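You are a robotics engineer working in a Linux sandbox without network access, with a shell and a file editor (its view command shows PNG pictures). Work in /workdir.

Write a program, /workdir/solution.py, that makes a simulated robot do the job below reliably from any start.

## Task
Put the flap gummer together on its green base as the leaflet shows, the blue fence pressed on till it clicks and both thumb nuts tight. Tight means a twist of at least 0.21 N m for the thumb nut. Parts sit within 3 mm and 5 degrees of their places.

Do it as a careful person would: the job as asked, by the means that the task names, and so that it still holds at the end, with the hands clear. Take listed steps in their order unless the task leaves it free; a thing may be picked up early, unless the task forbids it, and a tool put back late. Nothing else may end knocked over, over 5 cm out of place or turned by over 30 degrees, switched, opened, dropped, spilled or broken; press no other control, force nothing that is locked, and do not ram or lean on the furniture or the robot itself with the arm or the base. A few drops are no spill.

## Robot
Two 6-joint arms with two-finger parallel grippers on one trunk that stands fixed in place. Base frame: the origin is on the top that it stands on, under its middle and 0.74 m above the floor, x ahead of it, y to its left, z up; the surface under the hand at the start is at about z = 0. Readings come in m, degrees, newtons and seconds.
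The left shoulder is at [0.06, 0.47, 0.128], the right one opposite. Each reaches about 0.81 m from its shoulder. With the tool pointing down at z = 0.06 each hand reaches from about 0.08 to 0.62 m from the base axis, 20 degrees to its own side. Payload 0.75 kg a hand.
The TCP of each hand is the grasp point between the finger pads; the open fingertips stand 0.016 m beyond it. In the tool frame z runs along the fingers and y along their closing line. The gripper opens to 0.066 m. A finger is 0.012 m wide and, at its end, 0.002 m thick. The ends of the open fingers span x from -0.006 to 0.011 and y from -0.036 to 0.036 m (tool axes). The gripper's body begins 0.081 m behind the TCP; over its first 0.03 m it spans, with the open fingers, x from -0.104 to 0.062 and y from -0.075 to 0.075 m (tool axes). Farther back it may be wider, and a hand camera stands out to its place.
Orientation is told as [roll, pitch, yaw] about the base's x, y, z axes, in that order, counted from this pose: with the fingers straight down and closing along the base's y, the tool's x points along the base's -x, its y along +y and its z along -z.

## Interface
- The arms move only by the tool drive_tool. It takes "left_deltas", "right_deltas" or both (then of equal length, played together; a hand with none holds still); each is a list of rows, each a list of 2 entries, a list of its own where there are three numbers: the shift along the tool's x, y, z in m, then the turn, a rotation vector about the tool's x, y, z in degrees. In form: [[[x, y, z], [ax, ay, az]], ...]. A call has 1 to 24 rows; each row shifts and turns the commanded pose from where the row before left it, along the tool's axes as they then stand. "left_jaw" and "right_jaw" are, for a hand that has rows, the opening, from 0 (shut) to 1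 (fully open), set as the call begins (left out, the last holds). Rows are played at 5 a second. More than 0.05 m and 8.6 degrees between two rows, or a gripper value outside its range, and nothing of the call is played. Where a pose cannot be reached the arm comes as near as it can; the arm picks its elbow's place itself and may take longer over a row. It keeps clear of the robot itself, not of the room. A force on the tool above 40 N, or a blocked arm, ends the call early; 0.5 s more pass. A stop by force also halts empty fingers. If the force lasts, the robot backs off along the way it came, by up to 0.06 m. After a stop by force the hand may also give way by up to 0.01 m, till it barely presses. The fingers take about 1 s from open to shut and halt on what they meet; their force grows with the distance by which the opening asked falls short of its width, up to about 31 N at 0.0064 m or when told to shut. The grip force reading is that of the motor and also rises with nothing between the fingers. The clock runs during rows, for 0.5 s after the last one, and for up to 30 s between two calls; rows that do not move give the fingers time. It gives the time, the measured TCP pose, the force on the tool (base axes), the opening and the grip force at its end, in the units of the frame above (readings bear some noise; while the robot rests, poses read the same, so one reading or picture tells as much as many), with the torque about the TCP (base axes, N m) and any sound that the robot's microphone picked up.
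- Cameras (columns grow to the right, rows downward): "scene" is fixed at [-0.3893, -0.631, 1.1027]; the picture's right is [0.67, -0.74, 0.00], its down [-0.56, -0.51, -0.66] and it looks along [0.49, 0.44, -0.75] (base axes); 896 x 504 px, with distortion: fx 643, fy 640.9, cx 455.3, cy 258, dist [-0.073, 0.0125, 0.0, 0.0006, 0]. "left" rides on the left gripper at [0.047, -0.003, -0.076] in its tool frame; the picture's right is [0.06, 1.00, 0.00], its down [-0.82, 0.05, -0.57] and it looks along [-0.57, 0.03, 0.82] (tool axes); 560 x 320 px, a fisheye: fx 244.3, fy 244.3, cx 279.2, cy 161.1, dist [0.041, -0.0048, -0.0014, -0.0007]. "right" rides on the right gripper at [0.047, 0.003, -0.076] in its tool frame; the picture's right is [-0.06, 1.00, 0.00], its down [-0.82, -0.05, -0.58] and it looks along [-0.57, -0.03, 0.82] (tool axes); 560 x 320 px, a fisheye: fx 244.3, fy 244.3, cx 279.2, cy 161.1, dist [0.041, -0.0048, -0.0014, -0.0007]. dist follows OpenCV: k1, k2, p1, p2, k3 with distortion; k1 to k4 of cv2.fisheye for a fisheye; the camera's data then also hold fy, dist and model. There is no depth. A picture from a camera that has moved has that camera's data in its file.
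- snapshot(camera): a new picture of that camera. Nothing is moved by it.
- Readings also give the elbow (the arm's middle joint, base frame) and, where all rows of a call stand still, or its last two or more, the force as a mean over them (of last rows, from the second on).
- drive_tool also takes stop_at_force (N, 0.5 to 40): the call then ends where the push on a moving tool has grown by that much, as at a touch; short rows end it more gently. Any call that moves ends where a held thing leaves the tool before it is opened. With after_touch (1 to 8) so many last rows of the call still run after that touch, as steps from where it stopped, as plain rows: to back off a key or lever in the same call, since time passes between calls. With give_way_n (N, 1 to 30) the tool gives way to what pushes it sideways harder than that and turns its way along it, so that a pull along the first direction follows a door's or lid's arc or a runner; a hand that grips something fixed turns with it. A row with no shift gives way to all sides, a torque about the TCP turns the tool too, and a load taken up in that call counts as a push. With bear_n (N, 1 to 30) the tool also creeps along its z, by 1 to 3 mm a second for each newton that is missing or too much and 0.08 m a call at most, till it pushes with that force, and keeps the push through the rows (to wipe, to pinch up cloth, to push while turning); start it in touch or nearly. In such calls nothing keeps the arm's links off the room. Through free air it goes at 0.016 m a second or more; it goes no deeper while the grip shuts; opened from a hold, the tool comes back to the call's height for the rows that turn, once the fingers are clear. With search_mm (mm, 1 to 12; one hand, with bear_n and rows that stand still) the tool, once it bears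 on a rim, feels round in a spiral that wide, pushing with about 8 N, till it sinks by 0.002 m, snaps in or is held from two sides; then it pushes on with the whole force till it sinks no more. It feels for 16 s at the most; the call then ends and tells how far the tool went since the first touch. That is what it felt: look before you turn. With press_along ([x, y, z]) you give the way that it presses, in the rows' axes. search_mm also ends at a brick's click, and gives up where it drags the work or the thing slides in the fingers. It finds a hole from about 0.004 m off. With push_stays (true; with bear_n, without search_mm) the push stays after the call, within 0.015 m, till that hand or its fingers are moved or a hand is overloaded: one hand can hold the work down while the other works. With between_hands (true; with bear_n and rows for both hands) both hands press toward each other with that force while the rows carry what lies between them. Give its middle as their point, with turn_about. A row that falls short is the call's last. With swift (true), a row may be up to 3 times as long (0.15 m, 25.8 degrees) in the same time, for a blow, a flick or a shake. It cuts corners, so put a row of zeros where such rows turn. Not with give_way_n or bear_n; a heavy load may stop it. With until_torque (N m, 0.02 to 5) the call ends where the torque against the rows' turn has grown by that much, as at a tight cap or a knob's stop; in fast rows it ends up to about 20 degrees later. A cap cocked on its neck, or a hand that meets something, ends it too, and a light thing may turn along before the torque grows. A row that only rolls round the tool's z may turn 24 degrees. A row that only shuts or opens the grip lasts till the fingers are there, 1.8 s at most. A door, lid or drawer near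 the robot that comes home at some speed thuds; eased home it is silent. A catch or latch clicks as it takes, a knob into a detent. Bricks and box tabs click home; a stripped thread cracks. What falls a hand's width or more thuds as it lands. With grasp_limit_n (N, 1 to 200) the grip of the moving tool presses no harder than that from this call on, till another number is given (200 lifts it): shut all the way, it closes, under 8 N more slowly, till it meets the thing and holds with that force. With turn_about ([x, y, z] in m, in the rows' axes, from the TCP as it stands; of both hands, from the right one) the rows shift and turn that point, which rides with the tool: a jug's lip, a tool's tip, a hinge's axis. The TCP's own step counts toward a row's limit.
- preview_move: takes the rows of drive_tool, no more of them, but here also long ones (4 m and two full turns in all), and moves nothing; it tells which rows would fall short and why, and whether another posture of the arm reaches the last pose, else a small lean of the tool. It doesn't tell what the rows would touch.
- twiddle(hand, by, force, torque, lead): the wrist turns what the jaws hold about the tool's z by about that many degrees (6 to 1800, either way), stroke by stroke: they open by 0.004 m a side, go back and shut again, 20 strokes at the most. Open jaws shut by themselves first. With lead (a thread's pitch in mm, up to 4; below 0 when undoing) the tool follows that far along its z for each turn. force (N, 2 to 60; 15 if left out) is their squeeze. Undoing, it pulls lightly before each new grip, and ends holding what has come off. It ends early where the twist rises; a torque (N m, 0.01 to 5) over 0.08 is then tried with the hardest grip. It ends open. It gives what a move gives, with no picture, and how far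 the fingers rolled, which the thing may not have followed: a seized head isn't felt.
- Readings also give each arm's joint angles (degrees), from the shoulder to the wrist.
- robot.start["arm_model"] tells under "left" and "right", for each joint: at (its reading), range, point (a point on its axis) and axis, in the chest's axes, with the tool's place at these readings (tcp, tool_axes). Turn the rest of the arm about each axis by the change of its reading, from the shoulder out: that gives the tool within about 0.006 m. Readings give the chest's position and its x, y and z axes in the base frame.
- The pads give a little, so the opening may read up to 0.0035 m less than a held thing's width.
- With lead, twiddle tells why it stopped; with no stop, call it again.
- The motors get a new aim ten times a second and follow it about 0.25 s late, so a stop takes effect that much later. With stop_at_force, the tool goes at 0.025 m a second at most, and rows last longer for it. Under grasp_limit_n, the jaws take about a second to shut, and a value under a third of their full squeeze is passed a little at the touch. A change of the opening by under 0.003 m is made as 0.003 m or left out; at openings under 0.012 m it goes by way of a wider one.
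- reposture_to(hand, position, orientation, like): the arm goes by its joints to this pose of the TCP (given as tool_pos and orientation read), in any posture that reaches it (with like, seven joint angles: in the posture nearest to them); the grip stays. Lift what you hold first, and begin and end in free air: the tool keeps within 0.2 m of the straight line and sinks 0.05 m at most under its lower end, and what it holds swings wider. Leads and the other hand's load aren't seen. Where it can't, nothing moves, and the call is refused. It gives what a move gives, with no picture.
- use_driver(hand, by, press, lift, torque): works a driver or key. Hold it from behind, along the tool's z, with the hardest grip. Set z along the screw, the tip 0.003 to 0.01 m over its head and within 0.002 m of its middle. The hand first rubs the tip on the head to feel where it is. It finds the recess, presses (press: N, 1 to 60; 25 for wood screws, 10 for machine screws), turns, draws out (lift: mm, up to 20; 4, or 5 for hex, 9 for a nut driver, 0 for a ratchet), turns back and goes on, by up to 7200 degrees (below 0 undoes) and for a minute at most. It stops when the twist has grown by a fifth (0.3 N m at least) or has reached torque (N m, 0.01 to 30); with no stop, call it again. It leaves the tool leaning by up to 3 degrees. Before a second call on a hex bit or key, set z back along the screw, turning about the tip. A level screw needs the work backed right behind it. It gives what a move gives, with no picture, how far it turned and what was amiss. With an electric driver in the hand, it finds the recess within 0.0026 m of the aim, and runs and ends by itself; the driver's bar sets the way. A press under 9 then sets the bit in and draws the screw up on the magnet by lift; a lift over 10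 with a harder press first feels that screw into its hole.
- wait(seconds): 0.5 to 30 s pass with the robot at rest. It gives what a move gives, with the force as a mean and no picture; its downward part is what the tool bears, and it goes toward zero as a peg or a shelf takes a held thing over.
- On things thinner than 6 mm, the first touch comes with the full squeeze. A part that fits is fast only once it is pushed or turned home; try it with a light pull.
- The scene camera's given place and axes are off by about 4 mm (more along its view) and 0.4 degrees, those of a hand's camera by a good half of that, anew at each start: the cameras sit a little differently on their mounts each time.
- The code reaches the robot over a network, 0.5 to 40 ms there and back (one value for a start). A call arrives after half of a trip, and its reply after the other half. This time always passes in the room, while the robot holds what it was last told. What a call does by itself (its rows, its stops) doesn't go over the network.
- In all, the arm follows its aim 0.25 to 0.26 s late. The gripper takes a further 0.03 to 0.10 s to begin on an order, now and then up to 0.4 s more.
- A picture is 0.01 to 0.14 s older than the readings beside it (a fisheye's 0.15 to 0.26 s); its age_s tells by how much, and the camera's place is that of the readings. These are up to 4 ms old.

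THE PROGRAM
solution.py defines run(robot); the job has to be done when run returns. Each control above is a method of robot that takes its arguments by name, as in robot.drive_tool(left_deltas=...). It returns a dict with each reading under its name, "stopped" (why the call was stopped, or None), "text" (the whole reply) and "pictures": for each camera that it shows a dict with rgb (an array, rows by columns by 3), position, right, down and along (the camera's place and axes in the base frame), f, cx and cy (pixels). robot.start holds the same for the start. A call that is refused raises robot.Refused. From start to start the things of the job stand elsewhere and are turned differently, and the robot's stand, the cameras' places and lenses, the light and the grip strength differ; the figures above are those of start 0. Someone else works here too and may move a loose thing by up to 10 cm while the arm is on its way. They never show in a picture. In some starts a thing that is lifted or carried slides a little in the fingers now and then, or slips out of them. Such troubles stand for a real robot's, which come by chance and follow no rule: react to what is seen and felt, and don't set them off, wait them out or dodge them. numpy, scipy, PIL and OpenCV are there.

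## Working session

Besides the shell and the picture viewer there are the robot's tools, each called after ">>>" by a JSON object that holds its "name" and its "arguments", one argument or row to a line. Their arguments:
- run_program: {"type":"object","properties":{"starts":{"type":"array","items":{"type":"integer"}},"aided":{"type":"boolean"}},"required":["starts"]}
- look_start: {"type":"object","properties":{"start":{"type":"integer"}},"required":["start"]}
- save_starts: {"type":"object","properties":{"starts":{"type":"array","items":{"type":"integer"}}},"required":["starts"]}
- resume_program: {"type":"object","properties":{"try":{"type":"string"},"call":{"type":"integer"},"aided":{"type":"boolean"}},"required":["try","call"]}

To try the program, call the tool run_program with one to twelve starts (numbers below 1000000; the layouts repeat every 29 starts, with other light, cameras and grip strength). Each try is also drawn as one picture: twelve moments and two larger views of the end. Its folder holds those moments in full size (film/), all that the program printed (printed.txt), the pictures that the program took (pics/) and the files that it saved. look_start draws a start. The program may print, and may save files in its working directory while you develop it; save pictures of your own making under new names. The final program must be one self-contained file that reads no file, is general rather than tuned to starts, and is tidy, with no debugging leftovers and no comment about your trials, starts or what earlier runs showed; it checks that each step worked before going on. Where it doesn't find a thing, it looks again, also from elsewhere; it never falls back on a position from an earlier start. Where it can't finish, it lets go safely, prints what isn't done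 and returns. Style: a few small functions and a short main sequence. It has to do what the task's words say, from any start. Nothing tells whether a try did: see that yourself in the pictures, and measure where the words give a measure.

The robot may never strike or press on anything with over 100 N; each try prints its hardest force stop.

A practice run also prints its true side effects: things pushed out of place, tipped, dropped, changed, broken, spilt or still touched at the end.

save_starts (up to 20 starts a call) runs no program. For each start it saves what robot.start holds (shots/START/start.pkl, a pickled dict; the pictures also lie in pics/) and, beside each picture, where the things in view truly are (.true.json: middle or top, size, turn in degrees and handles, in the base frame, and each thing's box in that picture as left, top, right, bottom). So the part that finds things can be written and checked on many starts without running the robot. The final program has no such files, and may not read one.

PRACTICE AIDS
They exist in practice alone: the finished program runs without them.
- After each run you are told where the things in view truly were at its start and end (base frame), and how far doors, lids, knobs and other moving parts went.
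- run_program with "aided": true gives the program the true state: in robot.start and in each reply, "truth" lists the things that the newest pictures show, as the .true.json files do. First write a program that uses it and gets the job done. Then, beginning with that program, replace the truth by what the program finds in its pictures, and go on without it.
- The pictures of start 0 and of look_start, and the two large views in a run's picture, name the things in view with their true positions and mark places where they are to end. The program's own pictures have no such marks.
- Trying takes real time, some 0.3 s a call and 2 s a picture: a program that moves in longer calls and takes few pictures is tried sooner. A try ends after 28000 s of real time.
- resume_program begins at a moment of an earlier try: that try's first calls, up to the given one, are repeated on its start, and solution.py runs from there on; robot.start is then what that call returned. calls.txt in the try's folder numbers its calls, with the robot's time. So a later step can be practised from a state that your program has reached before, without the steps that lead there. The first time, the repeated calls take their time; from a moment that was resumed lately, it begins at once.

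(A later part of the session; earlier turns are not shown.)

View /workdir/v/a.png

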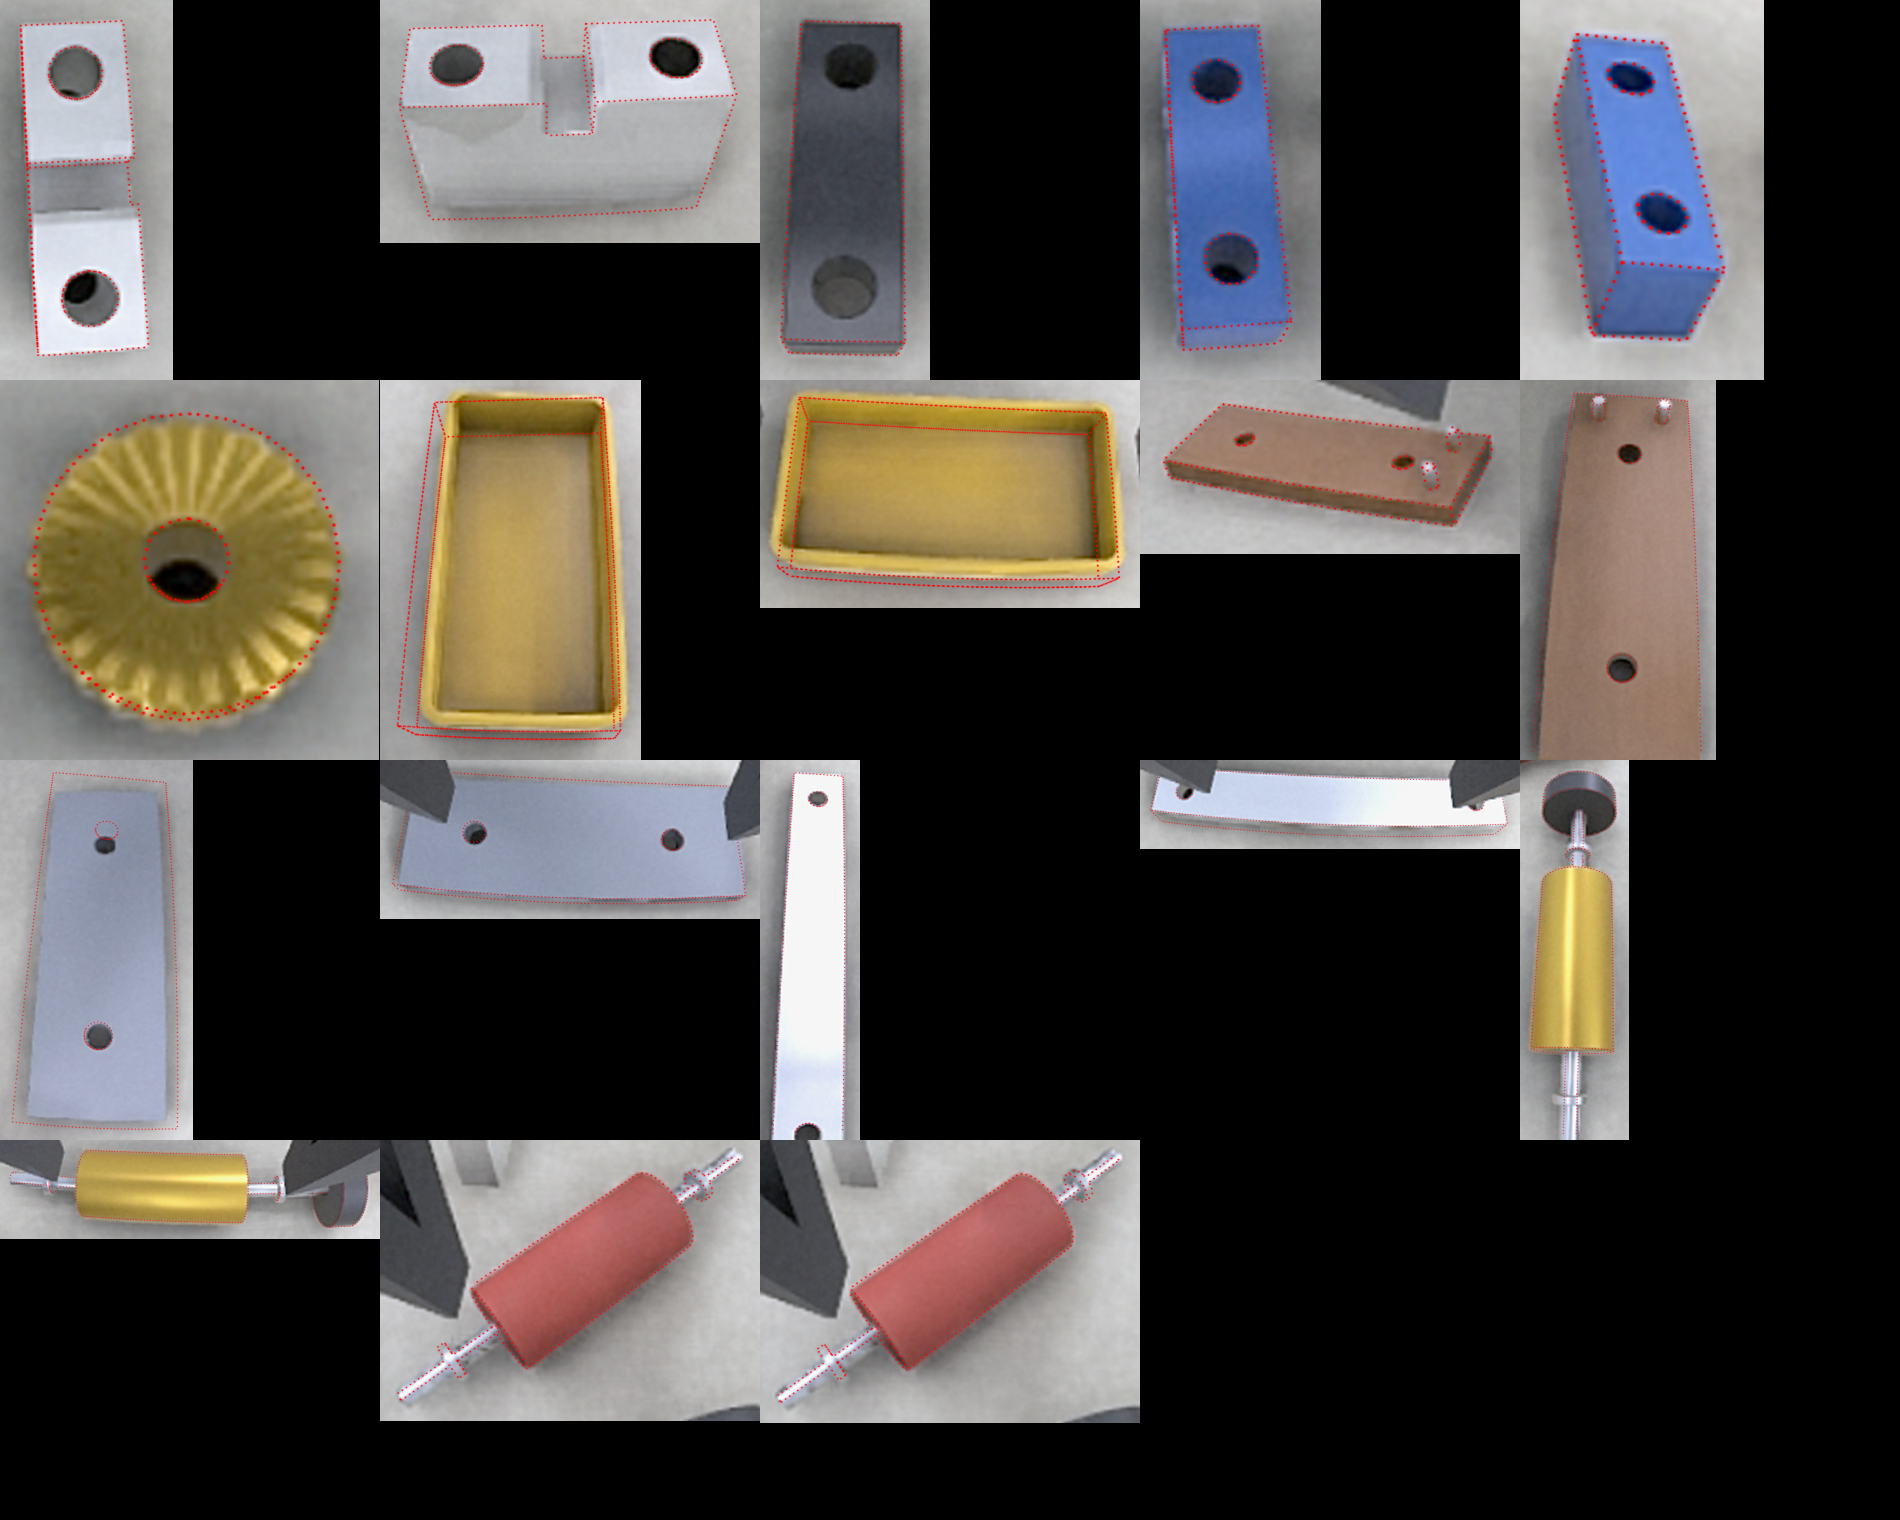

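```bash
cd /workdir && ls -la . src v runs | head -120 && cat src/a_geometry.py src/b_parts.py src/c_vision.py
```

```text
.:
total 80
drwxr-xr-x  8 agent agent 4096 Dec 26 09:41 .
drwxr-xr-x 22 root  root  4096 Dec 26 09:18 ..
-rw-r--r--  1 agent agent 1681 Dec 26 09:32 cal0.pkl
-rw-r--r--  1 agent agent 6289 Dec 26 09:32 cal0.py
-rw-r--r--  1 agent agent 6191 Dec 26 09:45 cal1.py
-rw-r--r--  1 agent agent  318 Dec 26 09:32 dev.py
-rw-r--r--  1 agent agent  577 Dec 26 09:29 geo0.pkl
-rw-r--r--  1 agent agent 2554 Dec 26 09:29 geo0.py
-rw-r--r--  1 agent agent 2294 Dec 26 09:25 lib0.py
-rw-r--r--  1 agent agent  819 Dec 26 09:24 mont.py
drwxr-xr-x  2 agent agent 4096 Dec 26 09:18 pics
drwxr-xr-x  6 agent agent 4096 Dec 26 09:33 runs
drwxr-xr-x 31 agent agent 4096 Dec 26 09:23 shots
-rw-r--r--  1 agent agent 4040 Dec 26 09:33 solution.py
drwxr-xr-x  2 agent agent 4096 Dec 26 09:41 src
drwxr-xr-x  3 agent agent 4096 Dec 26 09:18 start0
-rw-r--r--  1 agent agent 2341 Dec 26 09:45 t.py
drwxr-xr-x  2 agent agent 4096 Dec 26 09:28 v

runs:
total 24
drwxr-xr-x 6 agent agent 4096 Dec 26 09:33 .
drwxr-xr-x 8 agent agent 4096 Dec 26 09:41 ..
drwxr-xr-x 3 agent agent 4096 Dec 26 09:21 002_start1
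drwxr-xr-x 4 agent agent 4096 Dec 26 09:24 004_start2
drwxr-xr-x 4 agent agent 4096 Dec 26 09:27 005_start0
drwxr-xr-x 4 agent agent 4096 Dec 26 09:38 006_start27

src:
total 32
drwxr-xr-x 2 agent agent  4096 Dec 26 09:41 .
drwxr-xr-x 8 agent agent  4096 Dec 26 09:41 ..
-rw-r--r-- 1 agent agent  4710 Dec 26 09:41 a_geometry.py
-rw-r--r-- 1 agent agent   611 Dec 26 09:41 b_parts.py
-rw-r--r-- 1 agent agent 10570 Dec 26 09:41 c_vision.py

v:
total 23824
drwxr-xr-x 2 agent agent    4096 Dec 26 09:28 .
drwxr-xr-x 8 agent agent    4096 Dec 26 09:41 ..
-rw-r--r-- 1 agent agent 1657991 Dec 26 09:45 a.png
-rw-r--r-- 1 agent agent 3011954 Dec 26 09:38 b.png
-rw-r--r-- 1 agent agent 4204524 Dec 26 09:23 m0.png
-rw-r--r-- 1 agent agent 3995104 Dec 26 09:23 m12.png
-rw-r--r-- 1 agent agent 4020861 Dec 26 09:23 m18.png
-rw-r--r-- 1 agent agent 3345775 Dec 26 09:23 m24.png
-rw-r--r-- 1 agent agent 4137262 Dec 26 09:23 m6.png
import cv2
import numpy as np
from scipy.spatial.transform import Rotation

MM = 1e-3
DEG = np.pi / 180
UP = np.array([0.0, 0.0, 1.0])
inv = np.linalg.inv
norm = np.linalg.norm


# ---------------------------------------------------------------- poses

def pose(shift=(0, 0, 0), turn=(0, 0, 0)):
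    """A 4 x 4 pose from a shift and a rotation vector."""
    T = np.eye(4)
    T[:3, :3] = cv2.Rodrigues(np.array(turn, float))[0]
    T[:3, 3] = shift
    return T


def flat(x=0.0, y=0.0, z=0.0, yaw=0.0):
    return pose((x, y, z), (0, 0, yaw))


def step(d):
    return pose(d[:3], d[3:])


def vector(T):
    """Shift and rotation vector of a pose, as six numbers."""
    return np.r_[T[:3, 3], Rotation.from_matrix(T[:3, :3]).as_rotvec()]


def apply(T, points):
    return points @ T[:3, :3].T + T[:3, 3]


def unit(v):
    return v / np.maximum(norm(v, axis=-1, keepdims=True), 1e-12)


def heading(T):
    return np.arctan2(T[1, 0], T[0, 0])


def wrap(angle):
    return (angle + np.pi) % (2 * np.pi) - np.pi


# ---------------------------------------------------------------- shapes

def box(x0, x1, y0, y1, z0, z1, colour):
    ring = np.array([[x0, y0], [x1, y0], [x1, y1], [x0, y1]], float)
    return np.c_[ring, [z0] * 4], np.c_[ring, [z1] * 4], colour


def rod(x, y, z0, z1, r, colour, r1=None):
    """An upright cylinder or cone."""
    a = np.linspace(0, 2 * np.pi, 24 if r > 6 else 16, endpoint=False)
    ring = np.c_[np.cos(a), np.sin(a)] * (1 + 3.3 / len(a) ** 2)
    return np.c_[ring * r + [x, y], a * 0 + z0], np.c_[ring * (r1 or r) + [x, y], a * 0 + z1], colour


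def drum(y0, y1, r, colour):
    """A cylinder that lies along y."""
    low, high, _ = rod(0, 0, y0, y1, r, colour)
    return low[:, [1, 2, 0]], high[:, [1, 2, 0]], colour


def hole(x, y, z, r):
    return rod(x, y, z - 0.05, z + 0.05, r, 'hole')


class Shape:
    """Convex solids, each given in mm by two rings of corners and a colour. Unless faceted, only its outline shows."""

    def __init__(self, *solids, faceted=True):
        self.faceted = faceted
        normals, offsets, ends, sides, self.first, owner = [], [], [], [], [], []
        for index, (low, high, _) in enumerate(solids):
            low, high = np.array(low) * MM, np.array(high) * MM
            n, k = len(low), len(owner)
            i = np.arange(n)
            j = np.roll(i, -1)
            caps = [np.cross(r - r[0], r[j] - r[0]).sum(0) for r in (low, high)]
            facing = unit(np.vstack([np.cross(high[j] - low, high - low[j]), caps]))
            middles = np.vstack([(low + high + low[j] + high[j]) / 4, low.mean(0), high.mean(0)])
            facing *= np.sign(((middles - middles[-2:].mean(0)) * facing).sum(1))[:, None]
            normals.append(facing)
            offsets.append((middles * facing).sum(1))
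            ends.append(np.stack([np.vstack([low, high, low]), np.vstack([low[j], high[j], high])], 1))
            sides.append(k + np.c_[np.r_[i, i, i], np.r_[i * 0 + n, i * 0 + n + 1, np.roll(i, 1)]])
            self.first.append(k)
            owner += [index] * (n + 2)
        self.normals, self.offsets = np.vstack(normals), np.concatenate(offsets)
        self.ends, self.sides, self.owner = np.vstack(ends), np.vstack(sides), np.array(owner)
        self.colours = [solid[2] for solid in solids]
        self.crease = self.normals[self.sides].prod(1).sum(1) < 0.8
        self.low, self.high = self.ends.min((0, 1)), self.ends.max((0, 1))

    def cast(self, eye, rays):
        """Distance along each ray to the shape (inf for a miss), and the face that it meets."""
        depth, face = np.full(len(rays), np.inf), np.zeros(len(rays), int)
        rays = np.where(abs(rays) < 1e-9, 1e-9, rays)
        bounds = (np.array([self.low, self.high]) - eye)[:, None] / rays
        near = np.flatnonzero(bounds.min(0).max(1) < bounds.max(0).min(1))
        slope = (rays[near] @ self.normals.T).astype(np.float32) + np.float32(1e-12)
        t = (self.offsets - self.normals @ eye).astype(np.float32) / slope
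        entering = np.where(slope < 0, t, -np.inf)
        enter = np.maximum.reduceat(entering, self.first, axis=1)
        leave = np.minimum.reduceat(np.where(slope > 0, t, np.inf), self.first, axis=1)
        enter[(enter > leave) | (enter < 0)] = np.inf
        depth[near] = enter.min(1)
        face[near] = np.where(self.owner == enter.argmin(1)[:, None], entering, -np.inf).argmax(1)
        return depth, face

    def outline(self, eye):
        """Numbers of the edges that can show from this eye: creases and silhouettes."""
        front = (self.normals @ eye > self.offsets)[self.sides]
        return np.flatnonzero((self.crease & front.any(1)) | (front[:, 0] != front[:, 1]))


# Brightness against the table (red, green, blue), and how far it can be relied on.
COLOURS = {
    'table': (1.0, 1.0, 1.0, 1.0), 'hole': (0.22, 0.21, 0.21, 0.9), 'green': (0.36, 0.5, 0.54, 1.0),
    'white': (1.17, 1.2, 1.3, 0.8), 'black': (0.25, 0.25, 0.3, 1.0), 'blue': (0.3, 0.52, 1.1, 1.0),
    'yellow': (1.0, 0.78, 0.25, 1.0), 'brass': (1.0, 0.78, 0.22, 0.95), 'red': (0.9, 0.33, 0.33, 1.0),
    'brown': (0.82, 0.55, 0.42, 1.0), 'grey': (0.68, 0.74, 0.92, 0.9), 'alloy': (1.0, 1.06, 1.28, 0.5),
    'steel': (0.9, 0.93, 1.0, 0.2), 'wood': (1.12, 0.9, 0.72, 0.9), 'finger': (0.24, 0.24, 0.27, 0.99),
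}

# ---------------------------------------------------------------- pictures

class View:
    """A picture, scaled so that the table reads (1, 1, 1), with its camera and what hides parts of it."""

    def __init__(self, picture, camera, hiding=()):
        self.pose, self.hiding = camera, list(hiding)
        self.focal = np.array([picture['f'], picture['fy']])
        self.centre = np.array([picture['cx'], picture['cy']])
        self.dist, self.fisheye = np.array(picture['dist'], float), picture['model'] == 'fisheye'
        self.rgb = picture['rgb']
        self.size = np.array(self.rgb.shape[1::-1])
        self.image = self.rgb.astype(np.float32) / self.table_colour()
        self.slopes = {}

    def lens(self, square):
        k = self.dist if self.fisheye else np.r_[self.dist[[0, 1, 4]], 0]
        return 1 + square * (k[0] + square * (k[1] + square * (k[2] + square * k[3])))

    def project(self, points):
        """Pixels of points in the room."""
        X = (points - self.pose[:3, 3]) @ self.pose[:3, :3]
        r = np.hypot(X[..., 0], X[..., 1]) + 1e-9
        off_axis = np.minimum(np.arctan2(r, X[..., 2]), 1.5 if self.fisheye else 1.0)
        a = off_axis if self.fisheye else np.tan(off_axis)
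        return X[..., :2] * (a * self.lens(a * a) / r)[..., None] * self.focal + self.centre

    def rays(self, pixels):
        m = (pixels - self.centre) / self.focal
        a = r = norm(m, axis=-1) + 1e-9
        for _ in range(4):
            a = r / self.lens(np.minimum(a * a, 2.2))
        a = a if self.fisheye else np.arctan(a)
        return np.concatenate([m * (np.sin(a) / r)[..., None], np.cos(a)[..., None]], -1) @ self.pose[:3, :3].T

    def ground(self, pixels, z=0.0):
        """Where the rays of these pixels meet the level z."""
        rays, eye = self.rays(pixels), self.pose[:3, 3]
        return eye + rays * ((z - eye[2]) / np.minimum(rays[..., 2], -0.02))[..., None]

    def inside(self, pixels, margin=3):
        within = ((pixels >= margin) & (pixels < self.size - 1 - margin)).all(-1)
        return within & (norm(pixels - self.centre, axis=-1) < 276 - margin) if self.fisheye else within

    def grid(self, gap):
        return np.stack(np.meshgrid(*(np.arange(0, n, gap) for n in self.size)), -1)

    def table_colour(self):
        spots = self.ground(self.grid(4))
        rgb = self.rgb[::4, ::4].astype(np.float32) + 1
        tint = rgb[..., 2] / rgb[..., 0]
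        likely = (abs(spots[..., 0] - 0.27) < 0.33) & (abs(spots[..., 1]) < 0.7) & (tint > 0.62) & (tint < 1.0)
        likely &= rgb[..., 1] > 0.62 * np.percentile(rgb[..., 1], 92)
        return np.median(rgb[likely] if likely.sum() > 50 else rgb.reshape(-1, 3), axis=0)

    def slope(self, blur):
        """Colour gradients along the columns and rows, scaled to the height of a step."""
        if blur not in self.slopes:
            soft = cv2.GaussianBlur(self.image, (0, 0), blur) * np.hypot(blur, 1.3) * 2.5 / 8
            self.slopes[blur] = np.stack([cv2.Sobel(soft, -1, 1, 0), cv2.Sobel(soft, -1, 0, 1)], 2)
        return self.slopes[blur]

    def trace(self, rays, bodies):
        """For each ray: the distance to the nearest body, that body's number, its colour and its normal."""
        depth, which = np.full(len(rays), np.inf), np.full(len(rays), -1)
        colour, normal = np.tile(COLOURS['table'], (len(rays), 1)), np.tile(UP, (len(rays), 1))
        for index, (shape, T) in enumerate(bodies):
            d, face = shape.cast(apply(inv(T), self.pose[:3, 3]), rays @ T[:3, :3])
            hit = d < depth
            depth[hit], which[hit] = d[hit], index
            colour[hit] = np.array([COLOURS[name] for name in shape.colours])[shape.owner[face[hit]]]
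            normal[hit] = shape.normals[face[hit]] @ T[:3, :3].T if shape.faceted else UP
        colour[:, :3] *= 0.68 + 0.32 * normal[:, 2:]
        return depth, which, colour, normal


class Edges:
    """Points along the visible edges of some bodies, with the step in colour to expect across each."""

    def __init__(self, view, bodies, around=(), gap=2.5, most=900):
        eye = view.pose[:3, 3]
        ends = np.vstack([apply(T, shape.ends[shape.outline(apply(inv(T), eye))]) for shape, T in bodies])
        tips = view.project(ends)
        length = np.minimum(norm(tips[:, 1] - tips[:, 0], axis=1), 500)
        total = np.r_[0, np.cumsum(length)]
        marks = np.arange(gap / 2, total[-1], max(gap, total[-1] / most / 3))
        i = np.searchsorted(total, marks) - 1
        along = ends[i, 1] - ends[i, 0]
        points = ends[i, 0] + along * ((marks - total[i]) / length[i])[:, None]
        keep = view.inside(view.project(points))
        points, along = points[keep], along[keep]
        pixels = view.project(points)
        across = unit(view.project(points + 1e-3 * along) - pixels)[:, ::-1] * [1, -1]
        rays = view.rays(pixels + np.array([0, -1, 1])[:, None, None] * across).reshape(-1, 3)
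        depth, which, colour, normal = (a.reshape(3, len(points), *a.shape[1:])
                                        for a in view.trace(rays, [*bodies, *around]))
        distance = norm(points - eye, axis=1)
        ours = (which >= 0) & (which < len(bodies))
        keep = (depth[0] > distance - 1.2 * MM) & ours[1:].any(0) & (ours | (depth > distance - 4 * MM)).all(0)
        change = colour[2, :, :3] - colour[1, :, :3]
        keep &= (norm(change, axis=1) > 0.12) | ((normal[1] * normal[2]).sum(1) < 0.7)
        for margin in (-3, 3):
            keep[keep] = view.trace(view.rays(pixels[keep] + margin * across[keep]), view.hiding)[1] < 0
        self.points, self.pixels, self.across = points[keep], pixels[keep], across[keep]
        self.height = norm(change[keep], axis=1)
        self.expected = unit(change[keep])
        self.sure = np.minimum(self.height / 0.25, 1) * colour[1:, keep, 3].min(0)

    def response(self, steps):
        """How well measured colour steps (edge by sample by 3) fit the expected ones."""
        signed = (steps * self.expected[:, None]).sum(-1)
        return self.sure[:, None] * signed + (1 - self.sure[:, None]) * norm(steps, axis=-1)

    def motion(self, view, frame):
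        """Pixel shifts of the points for each of the six small motions of a frame."""
        local = apply(inv(frame), self.points)
        moved = [view.project(apply(frame @ step(d), local)) for d in np.eye(6) * 1e-5]
        return (np.stack(moved, -1) - self.pixels[..., None]) / 1e-5

    def match(self, view, reach):
        """Distance across each edge to the step that fits best, and that step's height."""
        offsets = np.arange(-reach - 0.5, reach + 0.51, 0.5)
        where = (self.pixels[:, None] + offsets[:, None] * self.across[:, None]).astype(np.float32)
        slopes = view.slope(0.8)
        steps = sum(cv2.remap(slopes[:, :, k], where, None, cv2.INTER_CUBIC) * self.across[:, k, None, None]
                    for k in (0, 1))
        g = np.maximum(self.response(steps), 0)
        before, here, after = g[:, :-2], g[:, 1:-1], g[:, 2:]
        peaks = ((here >= before) & (here > after)) * here
        best = (np.sqrt(peaks) * np.exp(-0.8 * (offsets[1:-1] / reach) ** 2)).argmax(1)
        fine = 0.25 * (before - after) / np.minimum(before - 2 * here + after, -1e-6)
        rows = np.arange(len(best))
        return offsets[1:-1][best] + np.clip(fine[rows, best], -0.3, 0.3), peaks[rows, best]


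class Fit:
    """A fitted pose, with its information matrix and the share and number of edge points that agree."""

    def __init__(self, T, information=np.zeros((6, 6)), share=0.0, count=0):
        self.pose, self.information, self.share, self.count = T, information, share, count


def search_edges(view, edges, frame, spread):
    """The small motion of a frame that lays the edges best on the picture, by sampling ever more narrowly."""
    random = np.random.default_rng(0)
    pick = np.sort(random.permutation(len(edges.points))[:260])
    motion, sure = edges.motion(view, frame)[pick], edges.sure[pick, None]
    height, across = edges.height[pick, None], edges.across[pick]
    mean, root = np.zeros(6), np.diag(spread)
    for count in (1500, 700, 400, 300, 300):
        blur = np.clip(np.median(norm(motion @ root, axis=(1, 2))) / 4, 1, 4).round()
        tries = np.vstack([mean, mean + random.normal(size=(count, 6)) @ root.T])
        at = edges.pixels[pick, :, None] + motion @ tries.T
        u, v = (np.clip(at[:, k] + 0.5, 0, view.size[k] - 1).astype(int) for k in (0, 1))
        steps = np.einsum('ptkc,pk->ptc', view.slope(blur)[v, u], across.astype(np.float32))
        signed = np.einsum('ptc,pc->pt', steps, edges.expected[pick])
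        response = sure * signed + (1 - sure) * norm(steps, axis=-1)
        weight = np.sqrt(height + 0.1)
        score = (weight * np.tanh(1.5 * response / (height + 0.15))).sum(0) / weight.sum()
        score -= 0.004 * ((tries / spread) ** 2).sum(1)
        best = tries[np.argsort(-score)[:count // 40]]
        mean = best[:3].mean(0)
        root = np.linalg.cholesky(0.9 * np.cov(best.T) + 0.1 * root @ root.T)
    return best[0]


def fit_pose(view, bodies, spread, around=(), frame=None, coarse=True):
    """Move bodies together till their edges lie on the picture. spread: how far off the frame may be."""
    first = frame = bodies[0][1] if frame is None else frame
    spread, result = np.array(spread, float), Fit(frame)
    for reach in ((None, 3.5, 2.5, 2.0) if coarse else (3.5, 2.5, 2.0)):
        edges = Edges(view, [(shape, frame @ inv(first) @ T) for shape, T in bodies], around)
        if len(edges.points) < 12:
            return Fit(first)
        if reach is None:
            frame = frame @ step(search_edges(view, edges, frame, spread))
            continue
        offset, height = edges.match(view, reach)
        slope = np.einsum('pk,pkm->pm', edges.across, edges.motion(view, frame))
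        weight, change = np.clip((height - 0.025) / 0.2, 0, 1), np.zeros(6)
        prior, gone = np.diag(spread ** -2), vector(inv(first) @ frame)
        for _ in range(8):
            robust = weight / (1 + ((offset - slope @ change) / (0.22 * reach)) ** 2)
            information = slope.T @ (slope * robust[:, None])
            change = np.linalg.solve(information + prior, slope.T @ (robust * offset) - prior @ gone)
        frame = frame @ step(change)
        agree = (abs(offset - slope @ change) < 1.0) & (height > 0.03 + 0.15 * edges.height * edges.sure)
        result = Fit(frame, information, np.average(agree, weights=edges.sure + 0.2), agree.sum())
    return result
```

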